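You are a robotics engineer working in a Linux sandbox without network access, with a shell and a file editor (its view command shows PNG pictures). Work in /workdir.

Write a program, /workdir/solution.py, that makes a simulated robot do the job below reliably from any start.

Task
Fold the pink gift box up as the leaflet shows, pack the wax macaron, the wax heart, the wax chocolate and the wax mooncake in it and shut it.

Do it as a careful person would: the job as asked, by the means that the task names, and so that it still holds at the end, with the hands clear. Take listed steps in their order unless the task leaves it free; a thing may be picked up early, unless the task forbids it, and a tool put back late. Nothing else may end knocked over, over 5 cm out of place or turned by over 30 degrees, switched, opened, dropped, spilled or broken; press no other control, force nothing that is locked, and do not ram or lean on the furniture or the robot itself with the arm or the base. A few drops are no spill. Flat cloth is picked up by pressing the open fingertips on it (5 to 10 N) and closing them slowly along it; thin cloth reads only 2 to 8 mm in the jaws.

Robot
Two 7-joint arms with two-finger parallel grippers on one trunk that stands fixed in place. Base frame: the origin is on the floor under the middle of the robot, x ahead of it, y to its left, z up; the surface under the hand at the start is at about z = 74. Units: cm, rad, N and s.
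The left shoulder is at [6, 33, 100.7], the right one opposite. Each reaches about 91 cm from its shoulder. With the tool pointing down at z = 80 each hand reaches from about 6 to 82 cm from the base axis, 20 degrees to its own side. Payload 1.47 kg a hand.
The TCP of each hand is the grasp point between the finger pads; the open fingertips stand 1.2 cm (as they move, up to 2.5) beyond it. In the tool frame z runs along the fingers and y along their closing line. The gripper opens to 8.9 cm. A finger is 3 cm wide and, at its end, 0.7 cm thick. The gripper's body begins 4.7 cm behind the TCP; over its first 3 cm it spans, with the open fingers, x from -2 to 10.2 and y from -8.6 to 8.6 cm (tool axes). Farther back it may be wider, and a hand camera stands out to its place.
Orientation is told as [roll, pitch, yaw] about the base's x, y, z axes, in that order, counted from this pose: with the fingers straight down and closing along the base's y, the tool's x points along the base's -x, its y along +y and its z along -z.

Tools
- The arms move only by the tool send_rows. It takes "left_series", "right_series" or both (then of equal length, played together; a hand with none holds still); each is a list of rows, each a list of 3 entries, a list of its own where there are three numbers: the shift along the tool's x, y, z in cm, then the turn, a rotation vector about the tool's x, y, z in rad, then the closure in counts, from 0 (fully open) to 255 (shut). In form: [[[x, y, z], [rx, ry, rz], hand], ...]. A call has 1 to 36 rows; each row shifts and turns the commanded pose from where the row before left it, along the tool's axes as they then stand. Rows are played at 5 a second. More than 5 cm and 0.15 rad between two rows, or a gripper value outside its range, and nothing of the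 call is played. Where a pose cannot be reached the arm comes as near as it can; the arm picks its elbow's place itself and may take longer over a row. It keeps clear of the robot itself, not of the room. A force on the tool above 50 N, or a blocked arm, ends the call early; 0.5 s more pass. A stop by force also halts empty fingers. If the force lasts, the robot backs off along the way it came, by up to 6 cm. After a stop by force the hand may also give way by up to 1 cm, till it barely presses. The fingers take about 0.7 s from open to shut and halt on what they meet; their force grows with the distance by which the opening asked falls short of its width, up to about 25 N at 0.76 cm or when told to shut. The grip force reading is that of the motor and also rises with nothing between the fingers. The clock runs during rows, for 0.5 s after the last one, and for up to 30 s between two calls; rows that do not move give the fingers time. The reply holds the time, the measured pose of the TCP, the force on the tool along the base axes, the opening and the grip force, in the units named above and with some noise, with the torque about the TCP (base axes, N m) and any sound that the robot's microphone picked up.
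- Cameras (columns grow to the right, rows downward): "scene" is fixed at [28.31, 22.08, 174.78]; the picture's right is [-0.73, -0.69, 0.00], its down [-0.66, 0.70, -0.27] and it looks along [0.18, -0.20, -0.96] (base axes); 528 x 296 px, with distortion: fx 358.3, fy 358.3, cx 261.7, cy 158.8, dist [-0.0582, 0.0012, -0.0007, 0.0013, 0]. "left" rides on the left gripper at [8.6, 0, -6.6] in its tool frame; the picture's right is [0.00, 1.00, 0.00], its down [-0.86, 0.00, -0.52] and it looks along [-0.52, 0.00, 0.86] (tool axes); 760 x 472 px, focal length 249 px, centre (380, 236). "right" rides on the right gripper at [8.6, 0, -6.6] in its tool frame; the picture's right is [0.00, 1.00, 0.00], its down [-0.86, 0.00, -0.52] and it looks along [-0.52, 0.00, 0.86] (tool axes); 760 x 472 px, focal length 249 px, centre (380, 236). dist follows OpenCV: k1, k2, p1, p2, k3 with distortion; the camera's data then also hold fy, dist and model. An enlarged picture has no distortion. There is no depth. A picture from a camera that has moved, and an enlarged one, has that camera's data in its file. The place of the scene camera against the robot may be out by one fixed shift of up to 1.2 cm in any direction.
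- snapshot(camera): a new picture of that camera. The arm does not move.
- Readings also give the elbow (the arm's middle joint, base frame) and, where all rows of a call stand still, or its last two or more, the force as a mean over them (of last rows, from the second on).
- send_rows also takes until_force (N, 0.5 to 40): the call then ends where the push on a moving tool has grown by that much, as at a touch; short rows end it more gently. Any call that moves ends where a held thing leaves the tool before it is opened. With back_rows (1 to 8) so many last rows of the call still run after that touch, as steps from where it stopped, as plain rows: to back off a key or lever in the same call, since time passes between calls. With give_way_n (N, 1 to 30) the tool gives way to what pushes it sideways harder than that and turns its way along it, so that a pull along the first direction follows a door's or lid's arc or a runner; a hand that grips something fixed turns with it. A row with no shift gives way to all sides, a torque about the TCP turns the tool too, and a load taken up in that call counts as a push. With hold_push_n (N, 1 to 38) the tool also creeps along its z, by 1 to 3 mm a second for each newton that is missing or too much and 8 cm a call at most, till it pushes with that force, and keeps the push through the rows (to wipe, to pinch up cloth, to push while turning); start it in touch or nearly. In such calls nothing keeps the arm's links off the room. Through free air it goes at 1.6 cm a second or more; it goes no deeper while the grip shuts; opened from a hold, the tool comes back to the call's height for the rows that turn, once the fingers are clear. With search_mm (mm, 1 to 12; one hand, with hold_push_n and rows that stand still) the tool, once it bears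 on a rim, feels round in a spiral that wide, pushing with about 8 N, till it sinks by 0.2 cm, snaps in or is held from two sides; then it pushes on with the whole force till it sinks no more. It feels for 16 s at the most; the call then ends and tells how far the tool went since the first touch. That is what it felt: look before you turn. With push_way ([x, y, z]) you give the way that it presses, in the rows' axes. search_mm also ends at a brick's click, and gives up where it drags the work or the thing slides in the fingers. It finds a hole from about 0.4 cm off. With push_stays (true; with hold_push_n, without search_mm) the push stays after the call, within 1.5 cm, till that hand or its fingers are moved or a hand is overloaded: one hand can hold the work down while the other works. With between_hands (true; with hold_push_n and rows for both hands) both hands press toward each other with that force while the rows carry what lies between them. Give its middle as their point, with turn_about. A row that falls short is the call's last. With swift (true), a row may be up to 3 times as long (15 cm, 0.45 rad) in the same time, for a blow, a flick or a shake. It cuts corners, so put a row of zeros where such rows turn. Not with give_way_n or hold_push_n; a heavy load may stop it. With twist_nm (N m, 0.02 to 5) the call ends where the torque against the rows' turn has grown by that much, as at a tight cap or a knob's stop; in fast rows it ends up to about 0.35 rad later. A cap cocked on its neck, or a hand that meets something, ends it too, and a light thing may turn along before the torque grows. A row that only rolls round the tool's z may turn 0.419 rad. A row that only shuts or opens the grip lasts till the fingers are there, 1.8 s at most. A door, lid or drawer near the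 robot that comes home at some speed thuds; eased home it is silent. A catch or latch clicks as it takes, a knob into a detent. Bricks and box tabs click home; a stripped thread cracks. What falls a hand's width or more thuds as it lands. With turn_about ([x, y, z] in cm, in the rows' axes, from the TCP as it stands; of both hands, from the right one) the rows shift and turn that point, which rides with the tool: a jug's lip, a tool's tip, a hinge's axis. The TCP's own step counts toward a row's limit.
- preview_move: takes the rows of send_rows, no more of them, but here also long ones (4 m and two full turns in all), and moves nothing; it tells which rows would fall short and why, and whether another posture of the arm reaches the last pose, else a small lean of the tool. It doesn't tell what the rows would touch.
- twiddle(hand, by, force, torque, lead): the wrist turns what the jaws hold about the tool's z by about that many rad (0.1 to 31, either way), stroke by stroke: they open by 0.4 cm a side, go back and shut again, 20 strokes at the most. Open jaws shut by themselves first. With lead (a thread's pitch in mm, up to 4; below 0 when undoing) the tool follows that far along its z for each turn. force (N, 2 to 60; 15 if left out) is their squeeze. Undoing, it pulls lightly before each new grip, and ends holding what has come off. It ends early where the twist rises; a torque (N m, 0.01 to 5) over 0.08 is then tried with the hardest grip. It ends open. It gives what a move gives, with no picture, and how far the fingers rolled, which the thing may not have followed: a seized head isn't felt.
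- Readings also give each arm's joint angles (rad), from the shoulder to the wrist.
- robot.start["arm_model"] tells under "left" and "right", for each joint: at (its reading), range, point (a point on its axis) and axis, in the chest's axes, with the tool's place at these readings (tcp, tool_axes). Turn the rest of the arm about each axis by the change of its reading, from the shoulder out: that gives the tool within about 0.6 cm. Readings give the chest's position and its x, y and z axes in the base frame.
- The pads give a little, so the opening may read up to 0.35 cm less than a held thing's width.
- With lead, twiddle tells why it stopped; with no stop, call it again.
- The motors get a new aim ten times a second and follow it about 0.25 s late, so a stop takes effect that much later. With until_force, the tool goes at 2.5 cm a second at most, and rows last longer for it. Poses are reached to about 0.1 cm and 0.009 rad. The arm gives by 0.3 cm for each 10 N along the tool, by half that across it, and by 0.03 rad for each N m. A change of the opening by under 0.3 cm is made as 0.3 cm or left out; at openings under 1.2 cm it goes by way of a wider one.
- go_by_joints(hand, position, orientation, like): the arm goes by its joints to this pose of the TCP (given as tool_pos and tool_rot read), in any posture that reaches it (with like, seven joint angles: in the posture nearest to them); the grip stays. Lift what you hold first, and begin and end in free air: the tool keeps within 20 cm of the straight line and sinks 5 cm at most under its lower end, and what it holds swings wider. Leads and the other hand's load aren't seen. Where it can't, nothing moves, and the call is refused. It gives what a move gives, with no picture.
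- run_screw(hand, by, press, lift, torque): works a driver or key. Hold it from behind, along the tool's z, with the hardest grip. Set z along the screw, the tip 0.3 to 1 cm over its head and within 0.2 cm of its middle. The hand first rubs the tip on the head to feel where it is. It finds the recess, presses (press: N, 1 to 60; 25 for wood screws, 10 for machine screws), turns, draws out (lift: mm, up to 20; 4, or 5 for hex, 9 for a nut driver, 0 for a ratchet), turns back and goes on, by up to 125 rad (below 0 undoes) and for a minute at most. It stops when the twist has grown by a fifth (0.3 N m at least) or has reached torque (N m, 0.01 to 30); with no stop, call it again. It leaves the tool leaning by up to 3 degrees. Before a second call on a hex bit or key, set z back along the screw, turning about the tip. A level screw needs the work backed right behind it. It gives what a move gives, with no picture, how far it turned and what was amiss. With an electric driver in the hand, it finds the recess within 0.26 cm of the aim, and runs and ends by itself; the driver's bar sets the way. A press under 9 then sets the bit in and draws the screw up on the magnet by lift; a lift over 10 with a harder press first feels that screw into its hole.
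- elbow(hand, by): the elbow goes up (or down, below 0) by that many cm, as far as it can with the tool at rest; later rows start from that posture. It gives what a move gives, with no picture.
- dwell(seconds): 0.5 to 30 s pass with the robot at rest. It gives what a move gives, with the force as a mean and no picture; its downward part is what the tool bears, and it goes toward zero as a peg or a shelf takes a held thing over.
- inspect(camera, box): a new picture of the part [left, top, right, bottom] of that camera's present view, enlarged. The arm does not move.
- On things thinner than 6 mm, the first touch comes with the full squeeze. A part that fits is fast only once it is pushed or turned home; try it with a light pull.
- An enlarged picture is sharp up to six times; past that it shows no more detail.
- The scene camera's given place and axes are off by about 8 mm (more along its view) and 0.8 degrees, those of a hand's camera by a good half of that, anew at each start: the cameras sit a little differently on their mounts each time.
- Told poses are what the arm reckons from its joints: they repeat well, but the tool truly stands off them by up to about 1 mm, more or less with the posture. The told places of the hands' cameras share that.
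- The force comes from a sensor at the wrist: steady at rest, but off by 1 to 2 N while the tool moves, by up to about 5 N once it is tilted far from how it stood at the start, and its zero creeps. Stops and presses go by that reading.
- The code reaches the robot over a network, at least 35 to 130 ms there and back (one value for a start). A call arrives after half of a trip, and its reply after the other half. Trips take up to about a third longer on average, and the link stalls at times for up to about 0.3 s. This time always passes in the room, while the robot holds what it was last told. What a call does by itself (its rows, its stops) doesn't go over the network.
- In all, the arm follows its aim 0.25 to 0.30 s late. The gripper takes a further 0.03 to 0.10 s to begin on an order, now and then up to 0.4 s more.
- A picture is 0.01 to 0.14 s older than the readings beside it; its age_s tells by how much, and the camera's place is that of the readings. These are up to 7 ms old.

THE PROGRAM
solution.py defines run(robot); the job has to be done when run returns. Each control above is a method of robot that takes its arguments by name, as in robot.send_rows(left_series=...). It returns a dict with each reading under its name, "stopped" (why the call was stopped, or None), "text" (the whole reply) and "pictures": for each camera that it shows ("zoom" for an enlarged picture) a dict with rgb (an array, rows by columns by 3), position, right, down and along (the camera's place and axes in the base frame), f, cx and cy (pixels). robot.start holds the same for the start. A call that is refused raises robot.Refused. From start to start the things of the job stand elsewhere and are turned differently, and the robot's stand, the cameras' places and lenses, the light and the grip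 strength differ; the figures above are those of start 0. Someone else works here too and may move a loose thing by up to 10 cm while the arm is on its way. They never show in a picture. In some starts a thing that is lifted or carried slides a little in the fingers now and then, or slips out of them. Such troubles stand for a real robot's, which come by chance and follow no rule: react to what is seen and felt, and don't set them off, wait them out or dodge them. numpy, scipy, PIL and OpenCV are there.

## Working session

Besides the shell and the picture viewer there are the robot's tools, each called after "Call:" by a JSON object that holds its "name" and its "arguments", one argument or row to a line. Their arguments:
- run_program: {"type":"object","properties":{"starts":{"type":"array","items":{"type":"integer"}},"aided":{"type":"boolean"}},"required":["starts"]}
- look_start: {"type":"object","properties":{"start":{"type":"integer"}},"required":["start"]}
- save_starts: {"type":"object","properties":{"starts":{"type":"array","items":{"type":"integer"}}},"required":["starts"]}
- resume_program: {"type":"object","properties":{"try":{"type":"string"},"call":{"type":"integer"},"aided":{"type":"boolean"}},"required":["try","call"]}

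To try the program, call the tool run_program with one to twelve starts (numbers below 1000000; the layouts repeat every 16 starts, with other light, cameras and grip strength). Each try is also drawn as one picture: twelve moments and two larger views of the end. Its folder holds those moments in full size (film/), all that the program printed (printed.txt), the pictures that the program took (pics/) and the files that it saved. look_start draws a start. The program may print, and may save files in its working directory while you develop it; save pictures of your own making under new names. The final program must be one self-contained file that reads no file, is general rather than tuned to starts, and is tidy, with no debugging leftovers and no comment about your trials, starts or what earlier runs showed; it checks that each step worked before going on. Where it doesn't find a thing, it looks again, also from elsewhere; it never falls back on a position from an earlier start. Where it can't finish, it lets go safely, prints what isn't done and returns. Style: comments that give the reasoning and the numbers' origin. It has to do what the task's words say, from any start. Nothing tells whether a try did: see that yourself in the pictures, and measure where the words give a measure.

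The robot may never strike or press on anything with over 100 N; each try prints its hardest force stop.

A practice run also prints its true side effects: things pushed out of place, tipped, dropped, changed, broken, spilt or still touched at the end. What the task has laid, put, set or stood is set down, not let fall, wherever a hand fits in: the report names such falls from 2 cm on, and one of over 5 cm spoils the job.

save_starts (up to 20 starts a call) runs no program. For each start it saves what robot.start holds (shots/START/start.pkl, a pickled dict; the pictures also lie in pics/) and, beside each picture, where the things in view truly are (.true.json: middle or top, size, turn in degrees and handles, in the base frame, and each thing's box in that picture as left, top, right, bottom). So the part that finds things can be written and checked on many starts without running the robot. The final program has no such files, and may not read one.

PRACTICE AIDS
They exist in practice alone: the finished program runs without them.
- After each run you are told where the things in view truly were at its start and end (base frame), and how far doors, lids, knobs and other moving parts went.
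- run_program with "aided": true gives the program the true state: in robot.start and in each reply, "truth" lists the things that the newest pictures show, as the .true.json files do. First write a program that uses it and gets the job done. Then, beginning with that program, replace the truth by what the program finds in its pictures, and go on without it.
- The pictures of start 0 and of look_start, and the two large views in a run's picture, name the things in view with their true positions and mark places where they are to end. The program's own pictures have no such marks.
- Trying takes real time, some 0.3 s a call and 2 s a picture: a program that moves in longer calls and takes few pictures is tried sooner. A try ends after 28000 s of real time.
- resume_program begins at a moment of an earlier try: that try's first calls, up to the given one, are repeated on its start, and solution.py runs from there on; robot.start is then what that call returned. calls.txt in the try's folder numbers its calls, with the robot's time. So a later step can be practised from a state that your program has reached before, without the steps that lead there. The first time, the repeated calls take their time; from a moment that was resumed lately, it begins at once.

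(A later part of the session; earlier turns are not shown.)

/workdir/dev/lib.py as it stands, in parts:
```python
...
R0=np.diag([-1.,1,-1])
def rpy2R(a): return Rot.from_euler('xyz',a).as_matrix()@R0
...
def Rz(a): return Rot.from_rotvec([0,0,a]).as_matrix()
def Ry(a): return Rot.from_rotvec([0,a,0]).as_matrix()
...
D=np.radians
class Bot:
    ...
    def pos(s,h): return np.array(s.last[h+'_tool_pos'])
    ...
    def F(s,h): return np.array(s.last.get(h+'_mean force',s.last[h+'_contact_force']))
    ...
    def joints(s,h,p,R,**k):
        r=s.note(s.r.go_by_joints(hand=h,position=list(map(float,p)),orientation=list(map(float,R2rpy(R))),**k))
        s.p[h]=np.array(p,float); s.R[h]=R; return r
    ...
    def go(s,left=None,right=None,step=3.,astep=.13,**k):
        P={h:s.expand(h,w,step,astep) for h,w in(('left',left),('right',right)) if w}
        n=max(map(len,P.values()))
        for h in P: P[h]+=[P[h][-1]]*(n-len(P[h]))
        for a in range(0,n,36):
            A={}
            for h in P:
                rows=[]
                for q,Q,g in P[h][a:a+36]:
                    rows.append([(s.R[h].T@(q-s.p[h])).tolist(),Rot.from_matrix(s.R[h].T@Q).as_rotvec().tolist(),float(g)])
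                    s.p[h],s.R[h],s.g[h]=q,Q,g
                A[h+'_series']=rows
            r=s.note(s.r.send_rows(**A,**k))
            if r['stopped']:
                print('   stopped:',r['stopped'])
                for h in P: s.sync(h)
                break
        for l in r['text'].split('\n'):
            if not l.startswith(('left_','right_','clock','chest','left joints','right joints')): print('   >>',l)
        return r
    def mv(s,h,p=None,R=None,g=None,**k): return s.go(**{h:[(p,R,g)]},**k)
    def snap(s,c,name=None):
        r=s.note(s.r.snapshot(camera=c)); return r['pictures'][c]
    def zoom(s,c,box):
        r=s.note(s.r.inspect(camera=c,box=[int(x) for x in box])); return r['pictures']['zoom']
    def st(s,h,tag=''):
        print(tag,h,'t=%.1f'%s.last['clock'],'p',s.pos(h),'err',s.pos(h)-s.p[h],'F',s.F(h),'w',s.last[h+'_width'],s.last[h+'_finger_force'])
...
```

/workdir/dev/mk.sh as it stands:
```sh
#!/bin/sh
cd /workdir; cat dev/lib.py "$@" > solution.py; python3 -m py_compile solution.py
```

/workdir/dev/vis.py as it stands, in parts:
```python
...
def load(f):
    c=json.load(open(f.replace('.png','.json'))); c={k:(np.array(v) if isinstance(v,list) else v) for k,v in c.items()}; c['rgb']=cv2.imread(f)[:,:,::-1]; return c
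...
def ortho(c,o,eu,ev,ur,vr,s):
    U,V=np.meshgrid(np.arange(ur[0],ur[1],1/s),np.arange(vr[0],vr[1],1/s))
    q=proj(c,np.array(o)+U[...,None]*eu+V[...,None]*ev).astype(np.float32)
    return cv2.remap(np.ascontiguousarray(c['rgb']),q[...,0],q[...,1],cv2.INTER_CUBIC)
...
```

View /workdir/view/b.png

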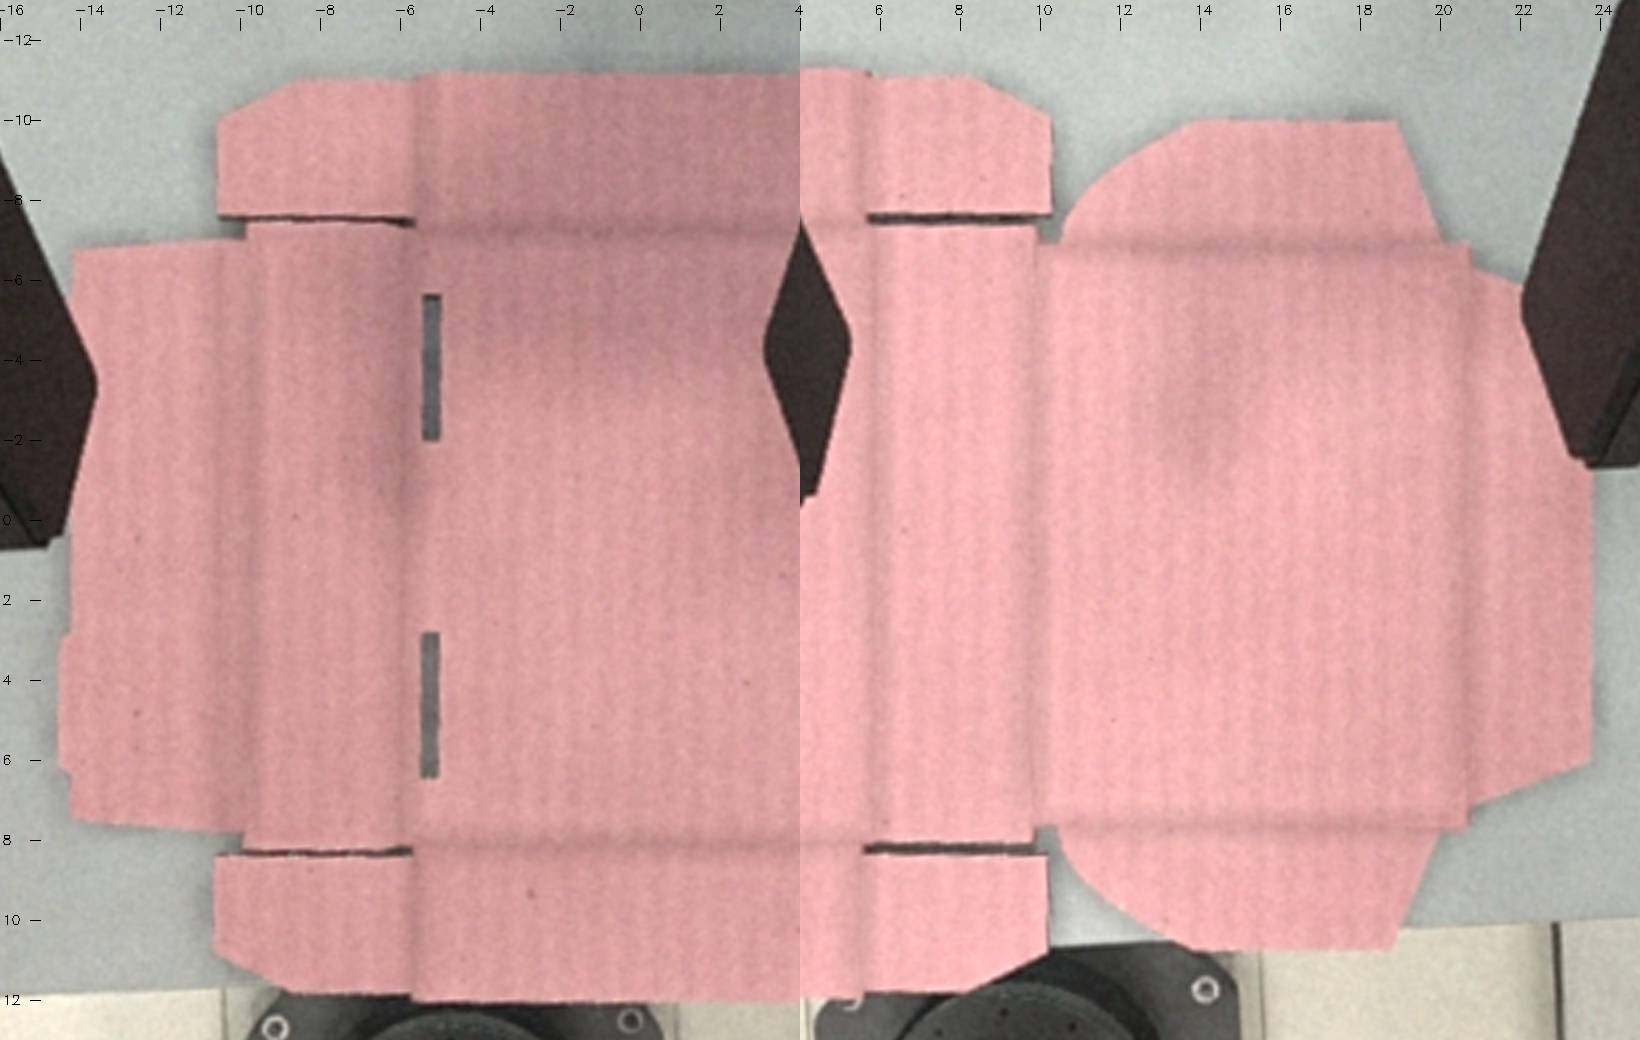

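View /workdir/view/a.png

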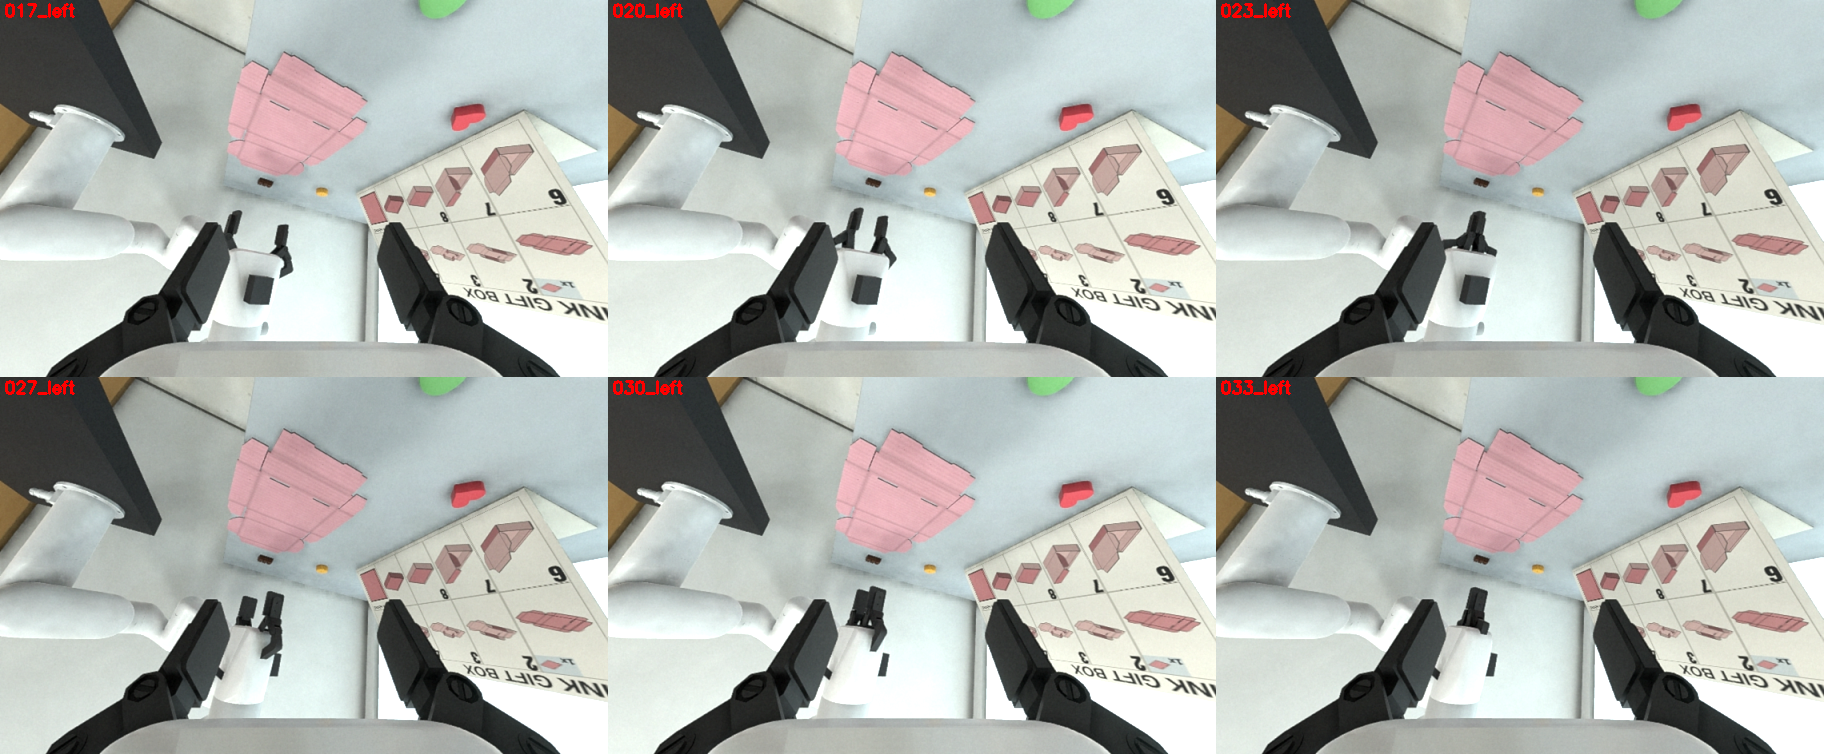

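```bash
cd /workdir
python3 - <<'E'
import re
s=open('dev/lib.py').read()
s=s.replace("""            if r['stopped']:
                print('   stopped:',r['stopped'])
""","""            if r['stopped'] or 'out of reach' in r['text']:
                if r['stopped'] and not k.get('until_force'): print('   stopped:',r['stopped'])
""")
open('dev/lib.py','w').write(s)
E
cat > dev/e02.py <<'E'
def proj(c,P):
    d=np.asarray(P,float)-c['position']; z=d@c['along']
    return np.stack([c['cx']+c['f']*(d@c['right'])/z,c['cy']+c['f']*(d@c['down'])/z],-1)
def run(robot):
    b=Bot(robot)
    Rl=rpy2R([0,0,-np.pi/2])@Ry(D(-59))
    b.joints('right',[48,-20,95],R0)
    b.joints('left',[48,12,87],Rl); b.mv('left'); b.st('left'); print(b.last['left_joint angles'])
    for yaw in (0,-np.pi/2):
        for g in (0,128,255):
            b.mv('right',[48,-14,90],rpy2R([0,0,yaw if yaw else 0.0001]),g); b.mv('right')
            b.st('right')
            c=b.snap('left'); q=proj(c,[48,-14,96])
            b.zoom('left',[q[0]-130,q[1]-80,q[0]+130,q[1]+80])
    b.mv('left',[48,25,100])
    for g in (255,200,128,64,0):
        b.mv('right',[55,-48,78],R0,g)
        r=b.mv('right',[55,-48,73],step=.2,until_force=3); b.mv('right'); b.st('right','g%d'%g); print(r['stopped'])
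    for ax,a in ((0,20),(0,40),(0,60),(1,20),(1,-20),(1,-40)):
        e=[0,0,0]; e[ax]=D(a)
        b.mv('right',[55,-48,81],rpy2R(e),255)
        r=b.mv('right',[55,-48,73],step=.25,until_force=3); b.mv('right'); b.st('right','ax%d %d'%(ax,a)); print(b.last['right_wrist_torque'])
        b.mv('right',[55,-48,81])
E
dev/mk.sh dev/e02.py
```

```text
(no output)
```

Call:
{"name": "run_program", "arguments": {
  "starts": [2],
  "aided": true
}}

```text
start 2: the program ran to its end; ended at 88 s after 67 calls; force stops 0; side effects: pressed on duct casing with the arm or base; picture: runs/005_start2/film.png
truly, at the start (base frame, cm): pink gift box middle [48.9, -6.1, 74.1], turned 177.0 degrees; wax macaron middle [53.3, 21.7, 75.0], turned -23.0 degrees; pink gift box inside top [48.9, -6.3, 74.3], turned 177.0 degrees; wax heart middle [69.8, 13.6, 74.9], turned -86.0 degrees; wax chocolate middle [51.3, -37.0, 74.8], turned 177.0 degrees; wax mooncake middle [69.6, -29.9, 74.9], turned -21.0 degrees; core pin middle [47.0, 30.5, 77.3], turned -90.0 degrees; pink gift box inner wall middle [49.5, 6.3, 74.1], turned to 0.0 degrees (shut 90.0, open 0.0); pink gift box right lid wing middle [39.5, -21.1, 74.1], turned to 0.0 degrees (shut 90.0, open 0.0); pink gift box wall top middle [49.4, 4.1, 74.1], turned to -0.0 degrees (shut 90.0, open 0.0); pink gift box right front ear middle [39.7, 2.4, 74.1], turned to -0.0 degrees (shut 90.0, open 0.0); pink gift box lid middle [48.1, -21.3, 74.1], turned to -0.0 degrees (shut 90.0, open 0.0); pink gift box front wall middle [49.3, 1.8, 74.1], turned to -0.0 degrees (shut 90.0, open 0.0); core pin middle [47.0, 34.5, 77.3], turned -90.0 degrees; pink gift box lid flap middle [47.7, -28.2, 74.1],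 turned to 0.0 degrees (shut 90.0, open 0.0); pink gift box right back ear middle [38.9, -13.4, 74.1], turned to 0.0 degrees (shut 90.0, open 0.0)
truly, at the end (base frame, cm): pink gift box middle [48.9, -6.1, 74.1], turned 177.0 degrees; wax macaron middle [53.3, 21.7, 75.0], turned -23.0 degrees; pink gift box inside top [48.9, -6.3, 74.3], turned 177.0 degrees; wax heart middle [69.8, 13.6, 74.9], turned -86.0 degrees; wax chocolate middle [58.2, -32.3, 74.8], turned 177.0 degrees; wax mooncake middle [69.6, -29.9, 74.9], turned -21.0 degrees; pink gift box lid flap middle [47.7, -28.2, 74.1], turned to 0.0 degrees (shut 90.0, open 0.0); pink gift box left lid wing middle [56.7, -22.0, 74.1], turned to 0.0 degrees (shut 90.0, open 0.0); pink gift box lid middle [48.1, -21.3, 74.1], turned to -0.0 degrees (shut 90.0, open 0.0); core pin middle [47.0, 30.5, 77.3], turned -90.0 degrees; core pin middle [47.0, 34.5, 77.3], turned -90.0 degrees; pink gift box right lid wing middle [39.5, -21.1, 74.1], turned to 0.0 degrees (shut 90.0, open 0.0); core pin middle [47.0, 38.5, 77.3], turned -90.0 degrees; pink gift box left back ear middle [58.0, -14.4, 74.1], turned to 0.0 degrees (shut 90.0, open 0.0); pink gift box back wall middle [48.5, -14.0, 74.1], turned to -0.0 degrees (shut 90.0, open 0.0); pin block middle [47.0, 36.5, 75.0], turned -90.0 degrees
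truly, parts that move: pink gift box inner wall turns from 90 (shut) to 0 (open) degrees: 0 at the start, 0 to 0 on the way, 0 at the end; pink gift box right lid wing turns from 90 (shut) to 0 (open) degrees: 0 at the start, 0 to 0 on the way, 0 at the end; pink gift box wall top turns from 90 (shut) to 0 (open) degrees: -0 at the start, -0 to -0 on the way, -0 at the end; pink gift box right front ear turns from 90 (shut) to 0 (open) degrees: -0 at the start, -0 to -0 on the way, -0 at the end; pink gift box lid turns from 90 (shut) to 0 (open) degrees: -0 at the start, -0 to -0 on the way, -0 at the end; pink gift box front wall turns from 90 (shut) to 0 (open) degrees: -0 at the start, -0 to -0 on the way, -0 at the end; pink gift box lid flap turns from 90 (shut) to 0 (open) degrees: 0 at the start, 0 to 0 on the way, 0 at the end; pink gift box right back ear turns from 90 (shut) to 0 (open) degrees: 0 at the start, 0 to 0 on the way, 0 at the end
and): the arm was blocked (forearm on something outside); the commanded pose is now the measured one
   >> the right forearm leant on something, up to 33 N
   >> hardest press of base, trunk or arm so far: 69 N
   >> stops so far: 23
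   >> stopped in row 2 (right hand): the arm was blocked (forearm on something outside); the commanded pose is now the measured one
   >> the right forearm leant on something, up to 65 N
   >> hardest press of base, trunk or arm so far: 69 N
   >> stops so far: 24
   >> stopped in row 8 (right hand): the arm was blocked (forearm on something outside); the commanded pose is now the measured one
   >> hardest press of base, trunk or arm so far: 69 N
   >> stops so far: 24
ax1 -20 right t=79.5 p [ 55.62 -38.42  80.02] err [ 0.    0.   -0.01] F [ 0.11 -0.19 -0.13] w 0.0 19.7
[0.04, 0.01, 0.01]
   stopped: stopped in row 3 (right hand): the arm was blocked (forearm on something outside); the commanded pose is now the measured one
   >> the right forearm leant on something, up to 39 N
   >> hardest press of base, trunk or arm so far: 69 N
   >> stops so far: 25
   >> stopped in row 3 (right hand): the arm was blocked (forearm on something outside); the commanded pose is now the measured one
   stopped: stopped in row 3 (right hand): the arm was blocked (forearm on something outside); the commanded pose is now the measured one
   >> the right forearm leant on something, up to 47 N
   >> hardest press of base, trunk or arm so far: 69 N
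   >> stops so far: 26
   >> stopped in row 3 (right hand): the arm was blocked (forearm on something outside); the commanded pose is now the measured one
   >> the right forearm leant on something, up to 70 N
   >> hardest press of base, trunk or arm so far: 69 N
   >> stops so far: 27
   >> stopped in row 8 (right hand): the arm was blocked (forearm on something outside); the commanded pose is now the measured one
   >> hardest press of base, trunk or arm so far: 69 N
   >> stops so far: 27
ax1 -40 right t=86.1 p [ 55.66 -39.97  79.95] err [0.   0.02 0.01] F [ 0.23 -0.25 -0.18] w 0.0 19.8
[0.05, 0.0, 0.0]
   stopped: stopped in row 3 (right hand): the arm was blocked (forearm on something outside); the commanded pose is now the measured one
   >> the right forearm leant on something, up to 61 N
   >> hardest press of base, trunk or arm so far: 69 N
   >> stops so far: 28
   >> stopped in row 3 (right hand): the arm was blocked (forearm on something outside); the commanded pose is now the measured one
```

```bash
cd /workdir; grep -v '>>' runs/005_start2/printed.txt | cut -c1-170 | head -40; python3 dev/vis.py 5 '*zoom' 3 0.8
```

```text
 left t=6.5 p [48.01 11.99 87.  ] err [ 0.01 -0.01  0.  ] F [-0.26  0.28 -0.19] w 8.89 0.0
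[0.11, 0.209, -0.035, 2.318, 1.295, 1.101, 0.7]
 right t=8.4 p [ 47.94 -14.04  89.99] err [-0.06 -0.04 -0.01] F [ 0.01 -0.1   0.05] w 8.89 0.1
 right t=10.4 p [ 47.95 -14.04  89.99] err [-0.05 -0.04 -0.01] F [ 0.02 -0.09  0.07] w 4.41 0.1
 right t=12.4 p [ 47.95 -14.04  89.99] err [-0.05 -0.04 -0.01] F [ 0.   -0.1   0.05] w 0.0 22.2
 right t=16.5 p [ 47.96 -14.05  89.98] err [-0.04 -0.05 -0.02] F [-0.14 -0.07 -0.04] w 8.89 0.0
 right t=18.5 p [ 47.96 -14.05  89.98] err [-0.04 -0.05 -0.02] F [-0.13 -0.09  0.  ] w 4.41 0.0
 right t=20.5 p [ 47.96 -14.05  89.98] err [-0.04 -0.05 -0.02] F [-0.12 -0.11 -0.01] w 0.0 21.6
   stopped: stopped in row 13 (right hand): the arm was blocked (forearm on something outside); the commanded pose is now the measured one
g255 right t=28.8 p [ 55.2  -44.28  78.89] err [-0.02  0.01  0.  ] F [-0.06 -0.23  0.12] w 0.0 21.4
stopped in row 4 (right hand): the arm was blocked (forearm on something outside); the commanded pose is now the measured one
   stopped: stopped in row 2 (right hand): the arm was blocked (forearm on something outside); the commanded pose is now the measured one
g200 right t=33.0 p [ 55.68 -45.07  78.46] err [ 0.02  0.01 -0.01] F [ 0.   -0.17 -0.02] w 1.86 0.1
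stopped in row 9 (right hand): the arm was blocked (forearm on something outside); the commanded pose is now the measured one
   stopped: stopped in row 2 (right hand): the arm was blocked (forearm on something outside); the commanded pose is now the measured one
g128 right t=39.0 p [ 56.24 -44.19  77.75] err [ 0.05 -0.03  0.02] F [-0.01 -0.07  0.06] w 4.41 0.1
stopped in row 16 (right hand): the arm was blocked (forearm on something outside); the commanded pose is now the measured one
   stopped: stopped in row 2 (right hand): the arm was blocked (forearm on something outside); the commanded pose is now the measured one
g64 right t=46.0 p [ 56.29 -43.67  76.83] err [-0.02  0.03 -0.01] F [-0.02 -0.09 -0.02] w 6.69 0.1
stopped in row 16 (right hand): the arm was blocked (forearm on something outside); the commanded pose is now the measured one
   stopped: stopped in row 2 (right hand): the arm was blocked (forearm on something outside); the commanded pose is now the measured one
g0 right t=49.6 p [ 56.39 -42.47  77.92] err [-0.01  0.    0.  ] F [ 0.01 -0.25  0.01] w 8.89 0.0
stopped in row 4 (right hand): the arm was blocked (forearm on something outside); the commanded pose is now the measured one
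   stopped: stopped in row 2 (right hand): the arm was blocked (forearm on something outside); the commanded pose is now the measured one
ax0 20 right t=53.5 p [ 56.58 -41.79  78.67] err [-0.01  0.    0.  ] F [ 0.08 -0.2   0.03] w 0.0 19.8
[0.04, 0.02, 0.0]
   stopped: stopped in row 3 (right hand): the arm was blocked (forearm on something outside); the commanded pose is now the measured one
   stopped: stopped in row 2 (right hand): the arm was blocked (forearm on something outside); the commanded pose is now the measured one
ax0 40 right t=60.6 p [ 56.34 -39.73  79.66] err [0.   0.01 0.01] F [ 0.2  -0.19 -0.1 ] w 0.0 19.6
[0.03, 0.02, 0.01]
   stopped: stopped in row 3 (right hand): the arm was blocked (forearm on something outside); the commanded pose is now the measured one
   stopped: stopped in row 2 (right hand): the arm was blocked (forearm on something outside); the commanded pose is now the measured one
ax0 60 right t=66.7 p [ 55.81 -38.64  80.17] err [0. 0. 0.] F [ 0.1  -0.05 -0.07] w 0.0 18.9
[0.02, 0.02, 0.0]
   stopped: stopped in row 3 (right hand): the arm was blocked (forearm on something outside); the commanded pose is now the measured one
   stopped: stopped in row 2 (right hand): the arm was blocked (forearm on something outside); the commanded pose is now the measured one
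ax1 20 right t=72.1 p [ 55.51 -38.79  80.22] err [ 0.   -0.01  0.01] F [ 0.09 -0.07 -0.01] w 0.0 19.5
[-0.01, 0.04, 0.01]
   stopped: stopped in row 2 (right hand): the arm was blocked (forearm on something outside); the commanded pose is now the measured one
   stopped: stopped in row 2 (right hand): the arm was blocked (forearm on something outside); the commanded pose is now the measured one
```

View /workdir/view/a.png

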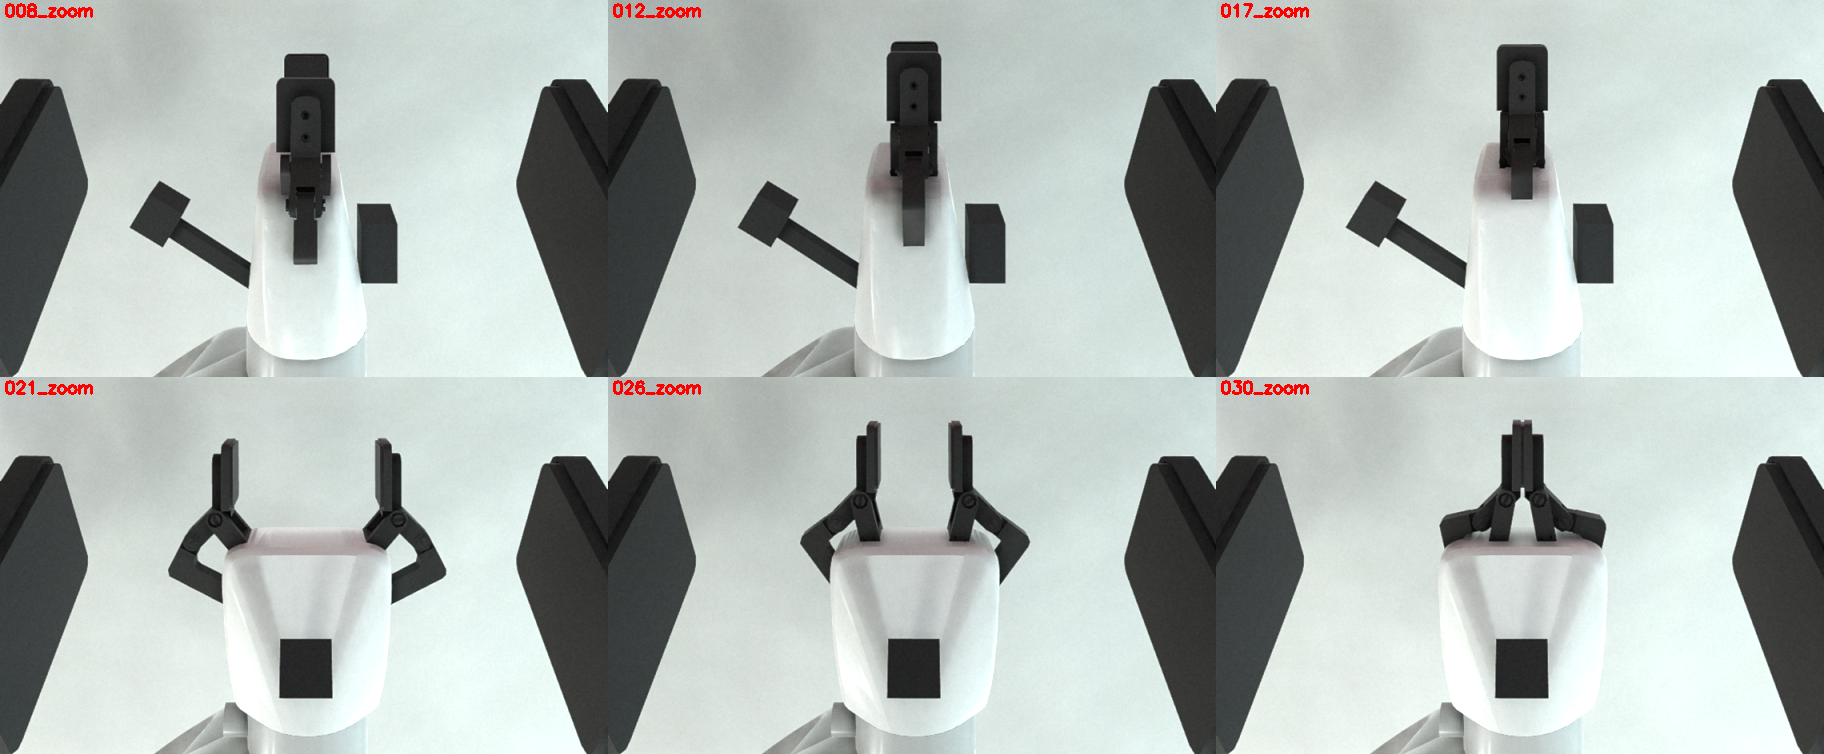

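```bash
cd /workdir; python3 - <<'E'
import sys; sys.path.insert(0,'/workdir/dev')
from vis import *
S=32;out=[]
for n in ('017','021','030'):
    c=load(f'/workdir/runs/005_start2/pics/{n}_zoom.png')
    im=ortho(c,[47.96,-14.05,89.98],np.array([1.,0,0]),np.array([0,0,-1.]),(-11,9),(-16,4),S)[:,:,::-1].copy()
    im=(255*(im/255.)**0.6).astype(np.uint8)
    for v in range(-10,9,1):
        cv2.line(im,((v+11)*S,0),((v+11)*S,20*S),(255,150,0) if v%5==0 else (200,200,120)) if v%5==0 or 1 else 0
        cv2.putText(im,str(v),((v+11)*S-6,14),0,0.4,(0,0,255),1)
    for v in range(-15,4,1): cv2.putText(im,str(v),(2,(v+16)*S+4),0,0.4,(0,0,255),1); cv2.line(im,(24,(v+16)*S),(20*S,(v+16)*S),(255,150,0) if v%5==0 else (200,200,120))
    out.append(im)
cv2.imwrite('/workdir/view/b.png',np.hstack(out))
E
cat > dev/kin.py <<'E'
import numpy as np, pickle
from scipy.spatial.transform import Rotation as Rot
def rodr(a,t):
    K=np.array([[0,-a[2],a[1]],[a[2],0,-a[0]],[-a[1],a[0],0]]); return np.eye(3)+np.sin(t)*K+(1-np.cos(t))*K@K
class Kin:
    def __init__(s,start,h):
        m=start['arm_model'][h]; s.at=np.array(m['at']); s.rg=np.array(m['range']); s.o=np.array(start['chest position'])
        s.pt=np.array(m['point'])+s.o; s.ax=np.array(m['axis']); s.ax/=np.linalg.norm(s.ax,axis=1)[:,None]; s.tcp=np.array(m['tcp'])+s.o; s.T=np.array(m['tool_axes']).T
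    def fk(s,q):
        R=np.eye(3); t=np.zeros(3); P=[];A=[]
        for i in range(7):
            P.append(R@s.pt[i]+t); A.append(R@s.ax[i])
            Q=rodr(s.ax[i],q[i]-s.at[i]); t=t+R@(s.pt[i]-Q@s.pt[i]); R=R@Q
        return R@s.tcp+t,R@s.T,np.array(P),np.array(A)
    def ik(s,p,R,q,it=60):
        q=np.array(q,float)
        for _ in range(it):
            x,X,P,A=s.fk(q); e=np.r_[(p-x)/30,Rot.from_matrix(R@X.T).as_rotvec()]
            if np.linalg.norm(e)<1e-3: break
            J=np.vstack([np.cross(A,x-P).T/30,A.T])
            dq=J.T@np.linalg.solve(J@J.T+1e-3*np.eye(6),e); dq*=min(1,.3/np.abs(dq).max())
            q=np.clip(q+dq,s.rg[:,0],s.rg[:,1])
        return q,np.linalg.norm(e)
E
python3 - <<'E'
import sys; sys.path.insert(0,'/workdir/dev')
from vis import *
import pickle
# ortho maps of the table from both hand cameras and the scene camera
S=4
rows=[]
for i in range(16):
    s=pickle.load(open(f'/workdir/shots/{i}/start.pkl','rb'))
    ims=[ortho(s['pictures'][c],[0,0,74],np.array([0,-1.,0]),np.array([-1.,0,0]),(-50,80),(-115,-25),S)[:,:,::-1].copy() for c in('right','left')]
    im=np.hstack([ims[1][:,:45*S],ims[0][:,45*S:]])
    for y in range(-50,80,10): cv2.putText(im,str(-y),((y+50)*S-8,90*S-4),0,.35,(0,0,255),1); cv2.line(im,((y+50)*S,84*S),((y+50)*S,86*S),(0,0,255))
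    for x in range(30,115,10): cv2.putText(im,str(x),(2,(115-x)*S+4),0,.35,(0,0,255),1); cv2.line(im,(122*S,(115-x)*S),(130*S,(115-x)*S),(0,0,255))
    cv2.putText(im,str(i),(30,20),0,.7,(255,0,0),2); rows.append(im)
cv2.imwrite('/workdir/view/a.png',np.vstack([np.hstack(rows[r*4:r*4+4]) for r in range(4)]))
E
```

```text
(no output)
```

View /workdir/view/b.png

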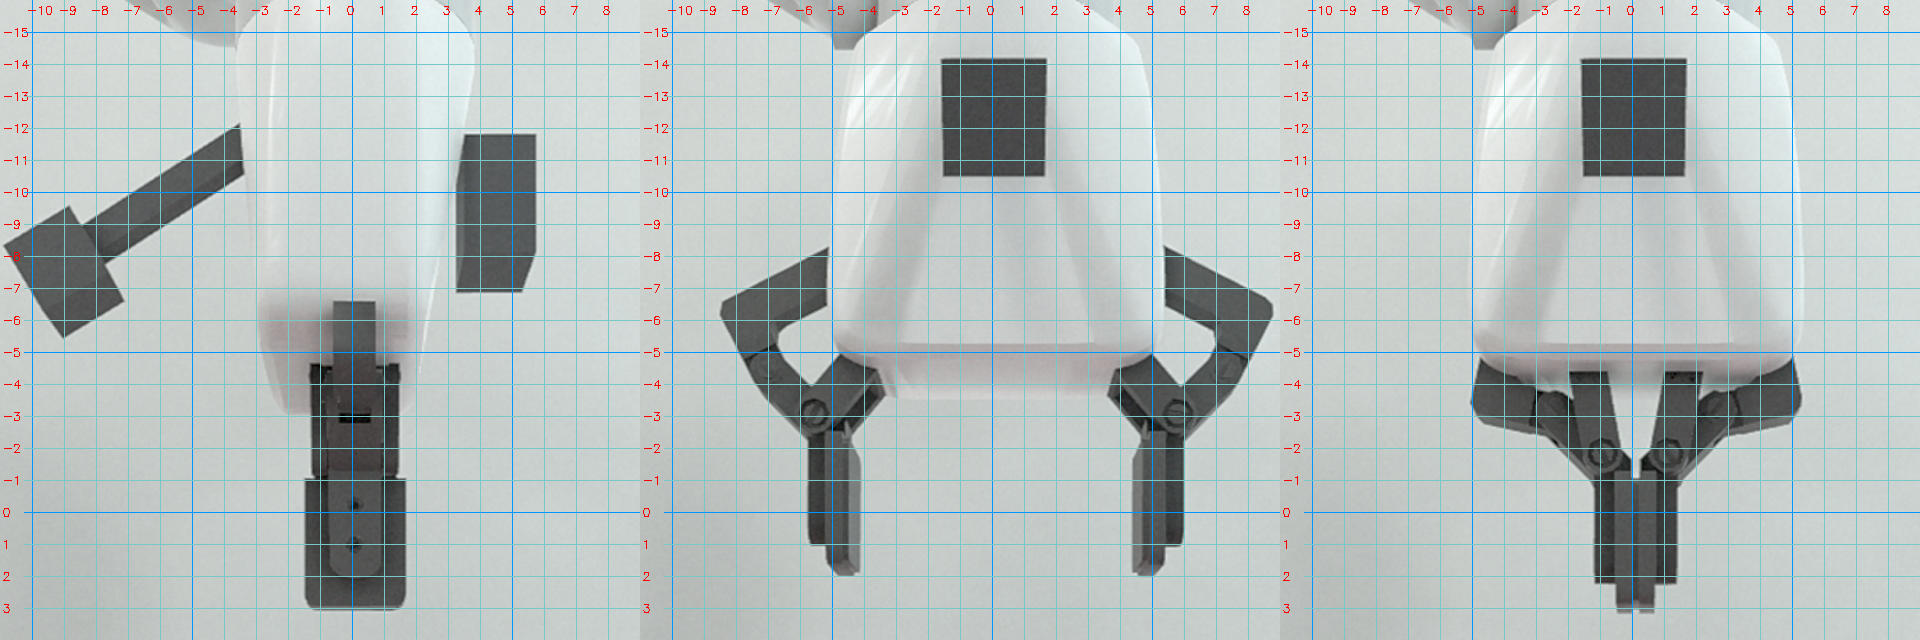

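View /workdir/view/a.png

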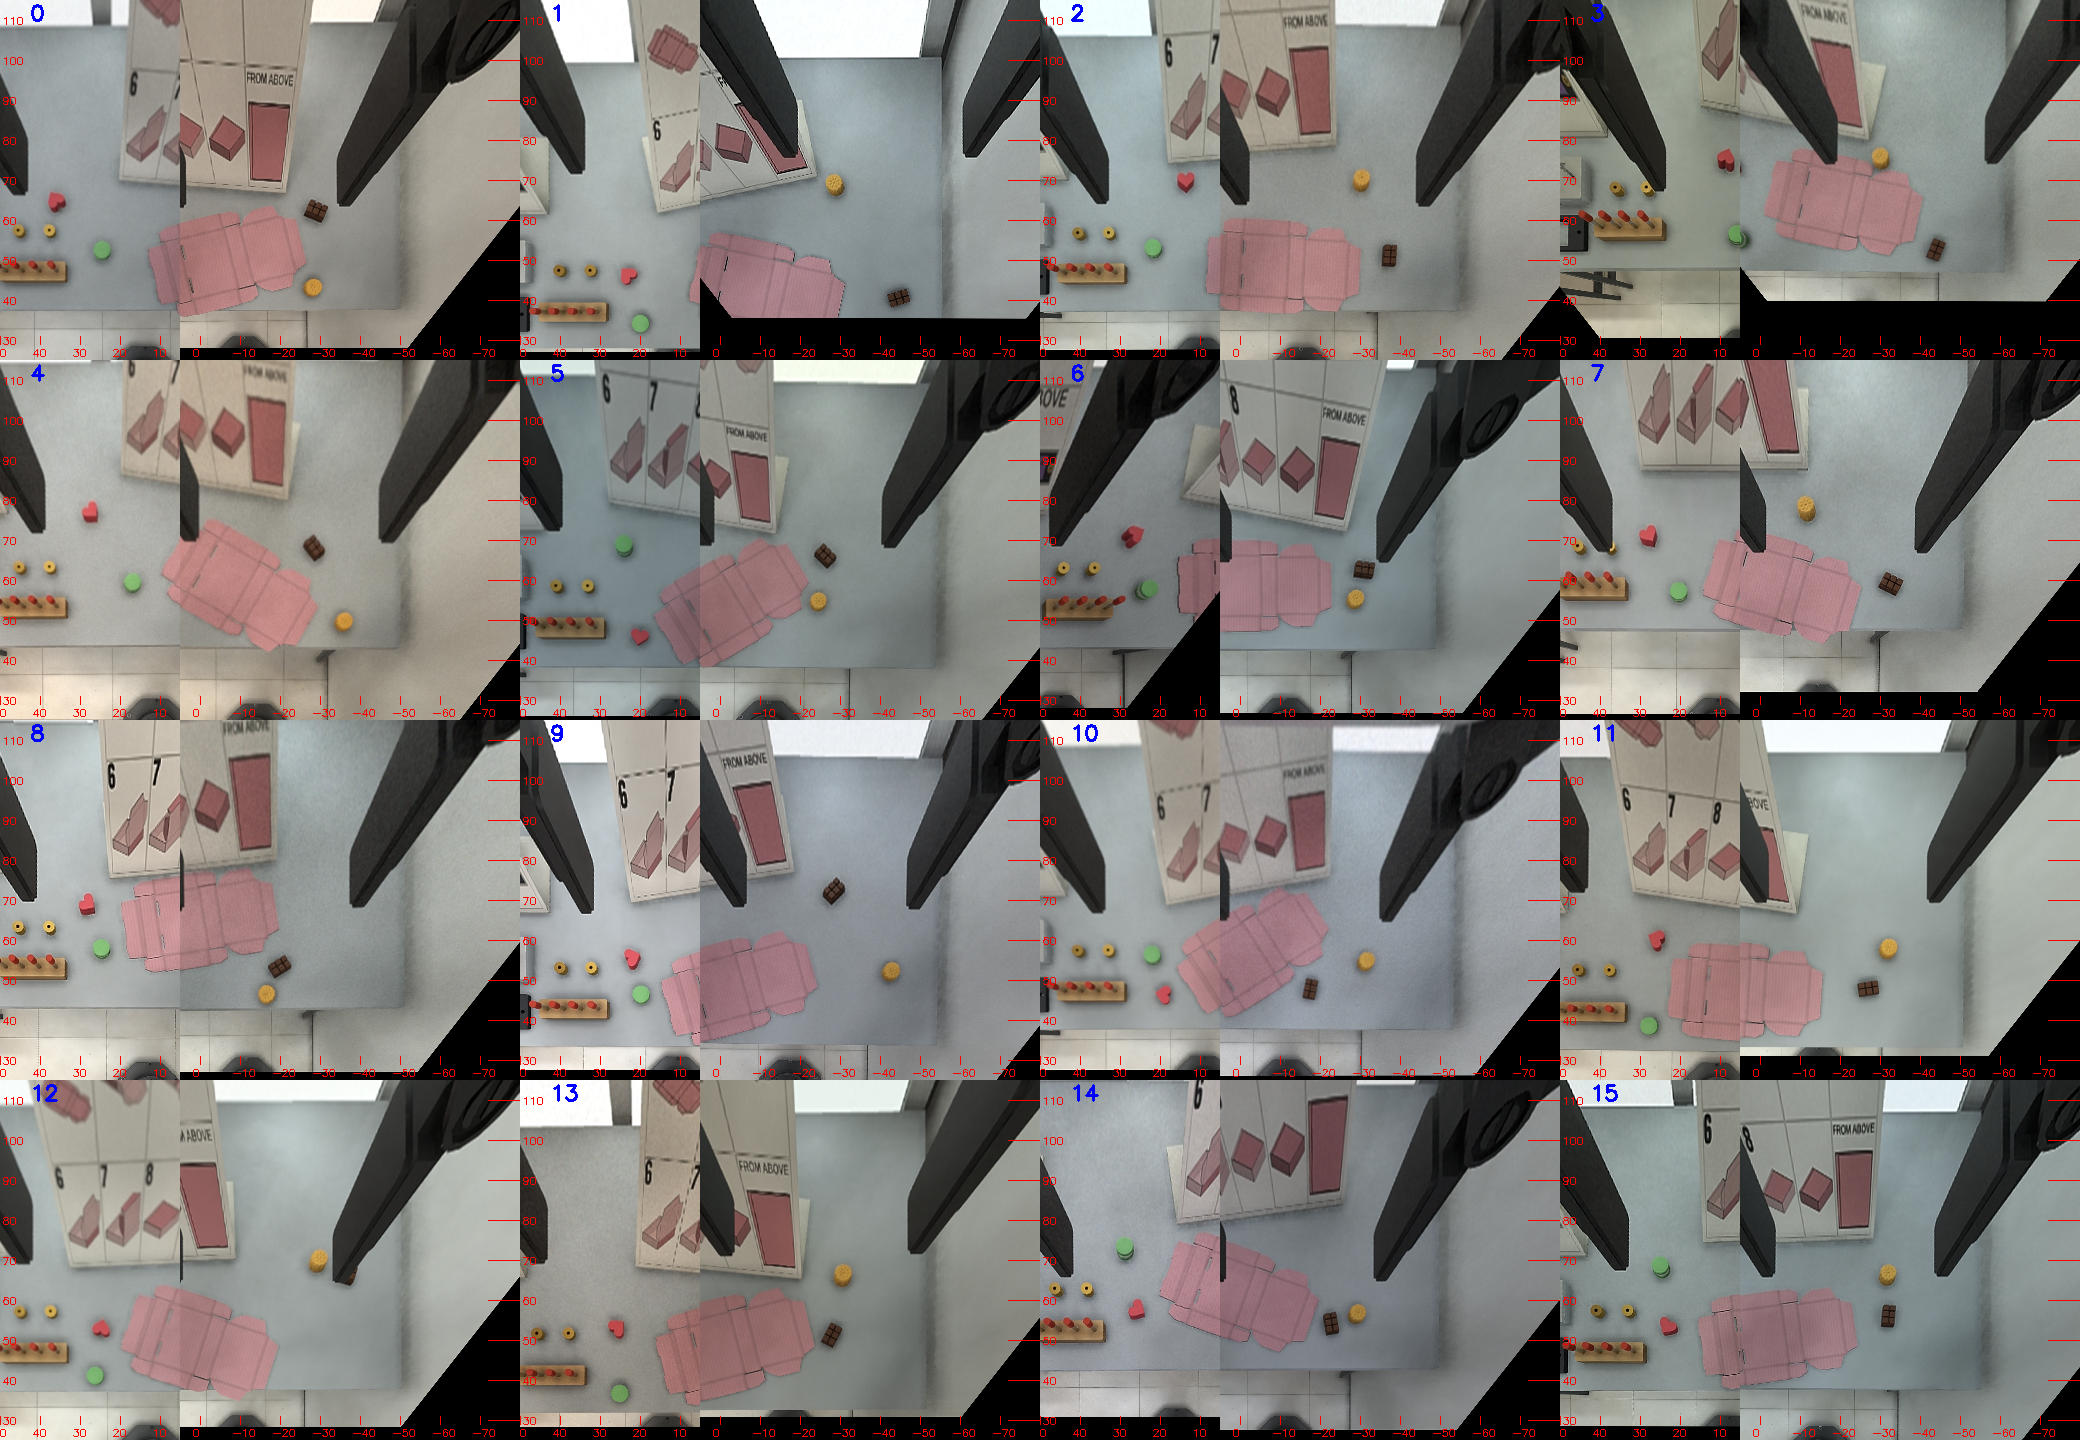

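```bash
cd /workdir
python3 - <<'E'
s=open('/workdir/dev/lib.py').read()
s=s.replace("""        for l in r['text'].split('\\n'):
            if not l.startswith(('left_','right_','clock','chest','left joints','right joints')): print('   >>',l)
""","""        for l in r['text'].split('\\n'):
            if not l.startswith(('left_','right_','clock','chest','left joints','right joints','stops so','hardest')): print('   >>',l[:150])
""").replace("""                if r['stopped'] and not k.get('until_force'): print('   stopped:',r['stopped'])
""","")
s+='''
def proj(c,P):
    d=np.asarray(P,float)-c['position']; z=d@c['along']
    return np.stack([c['cx']+c['f']*(d@c['right'])/z,c['cy']+c['f']*(d@c['down'])/z],-1)
class Fr:
    def __init__(s,b):
        t=b.th['pink gift box']; s.o=np.array([*t['centre'][:2],74.]); s.a=D(t['yaw']); s.R=Rz(s.a)
    def __call__(s,u,v,z): return s.o+s.R@[u,v,z]
    def d(s,u,v,z): return s.R@np.array([u,v,z],float)
    def inv(s,p): return s.R.T@(np.array(p)-s.o)
    def look(s,z,x): return s.R@look(z,x)
def tipz(g): return np.interp(g,[0,64,128,200,255],[1.2,1.95,2.35,2.5,2.5])
'''
open('/workdir/dev/lib.py','w').write(s)
E
cat > dev/e03.py <<'E'
def run(robot):
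    b=Bot(robot)
    B=Fr(b)
    b.go(left=[([45,25,100],R0,255)],right=[([66,-20,95],R0,255)])
    for g in (0,64,128,200,255):
        b.mv('right',[66,-20,77.3],R0,g)
        r=b.mv('right',[66,-20,73],step=.15,until_force=2); p=b.pos('right');f=b.F('right'); b.mv('right'); b.st('right','g%d'%g); print(p,f)
    for k in range(3):
        b.mv('right',b.p['right']-[0,0,.1]); b.mv('right'); b.st('right')
    b.mv('right',[66,-20,78])
    b.mv('right',B(0,12,4))
    r=b.mv('right',B(0,12,0),step=.15,until_force=2);b.mv('right'); b.st('right','card')
    b.mv('right',B(0,12,8))
    # holder
    Rh=B.look([0,.5,-1],[0,-1,0])
    b.joints('left',B(0,-2,8)-2.5*Rh[:,2],Rh)
    b.mv('left',B(0,-2,1.5)-2.5*Rh[:,2])
    b.mv('left',B(0,-2,-1)-2.5*Rh[:,2],step=.15,until_force=3); b.st('left')
    b.go(left=[(None,)]*6,hold_push_n=10,push_way=(Rh.T@[0,0,-1]).tolist(),push_stays=True); b.st('left')
    Rr=B.look([0,-.0,-1],[0,1,0])
    b.joints('right',B(-14,3,9),Rr); b.mv('right',B(-13,3,3.2)); b.st('right'); print(b.last['right_joint angles'])
    b.mv('right',B(-13,3,0),step=.15,until_force=2); b.st('right')
    b.snap('scene'); b.snap('left'); b.snap('right'); print(b.th.keys()); print([t['name'] for t in b.last['truth']])
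E
dev/mk.sh dev/e03.py
```

```text
(no output)
```

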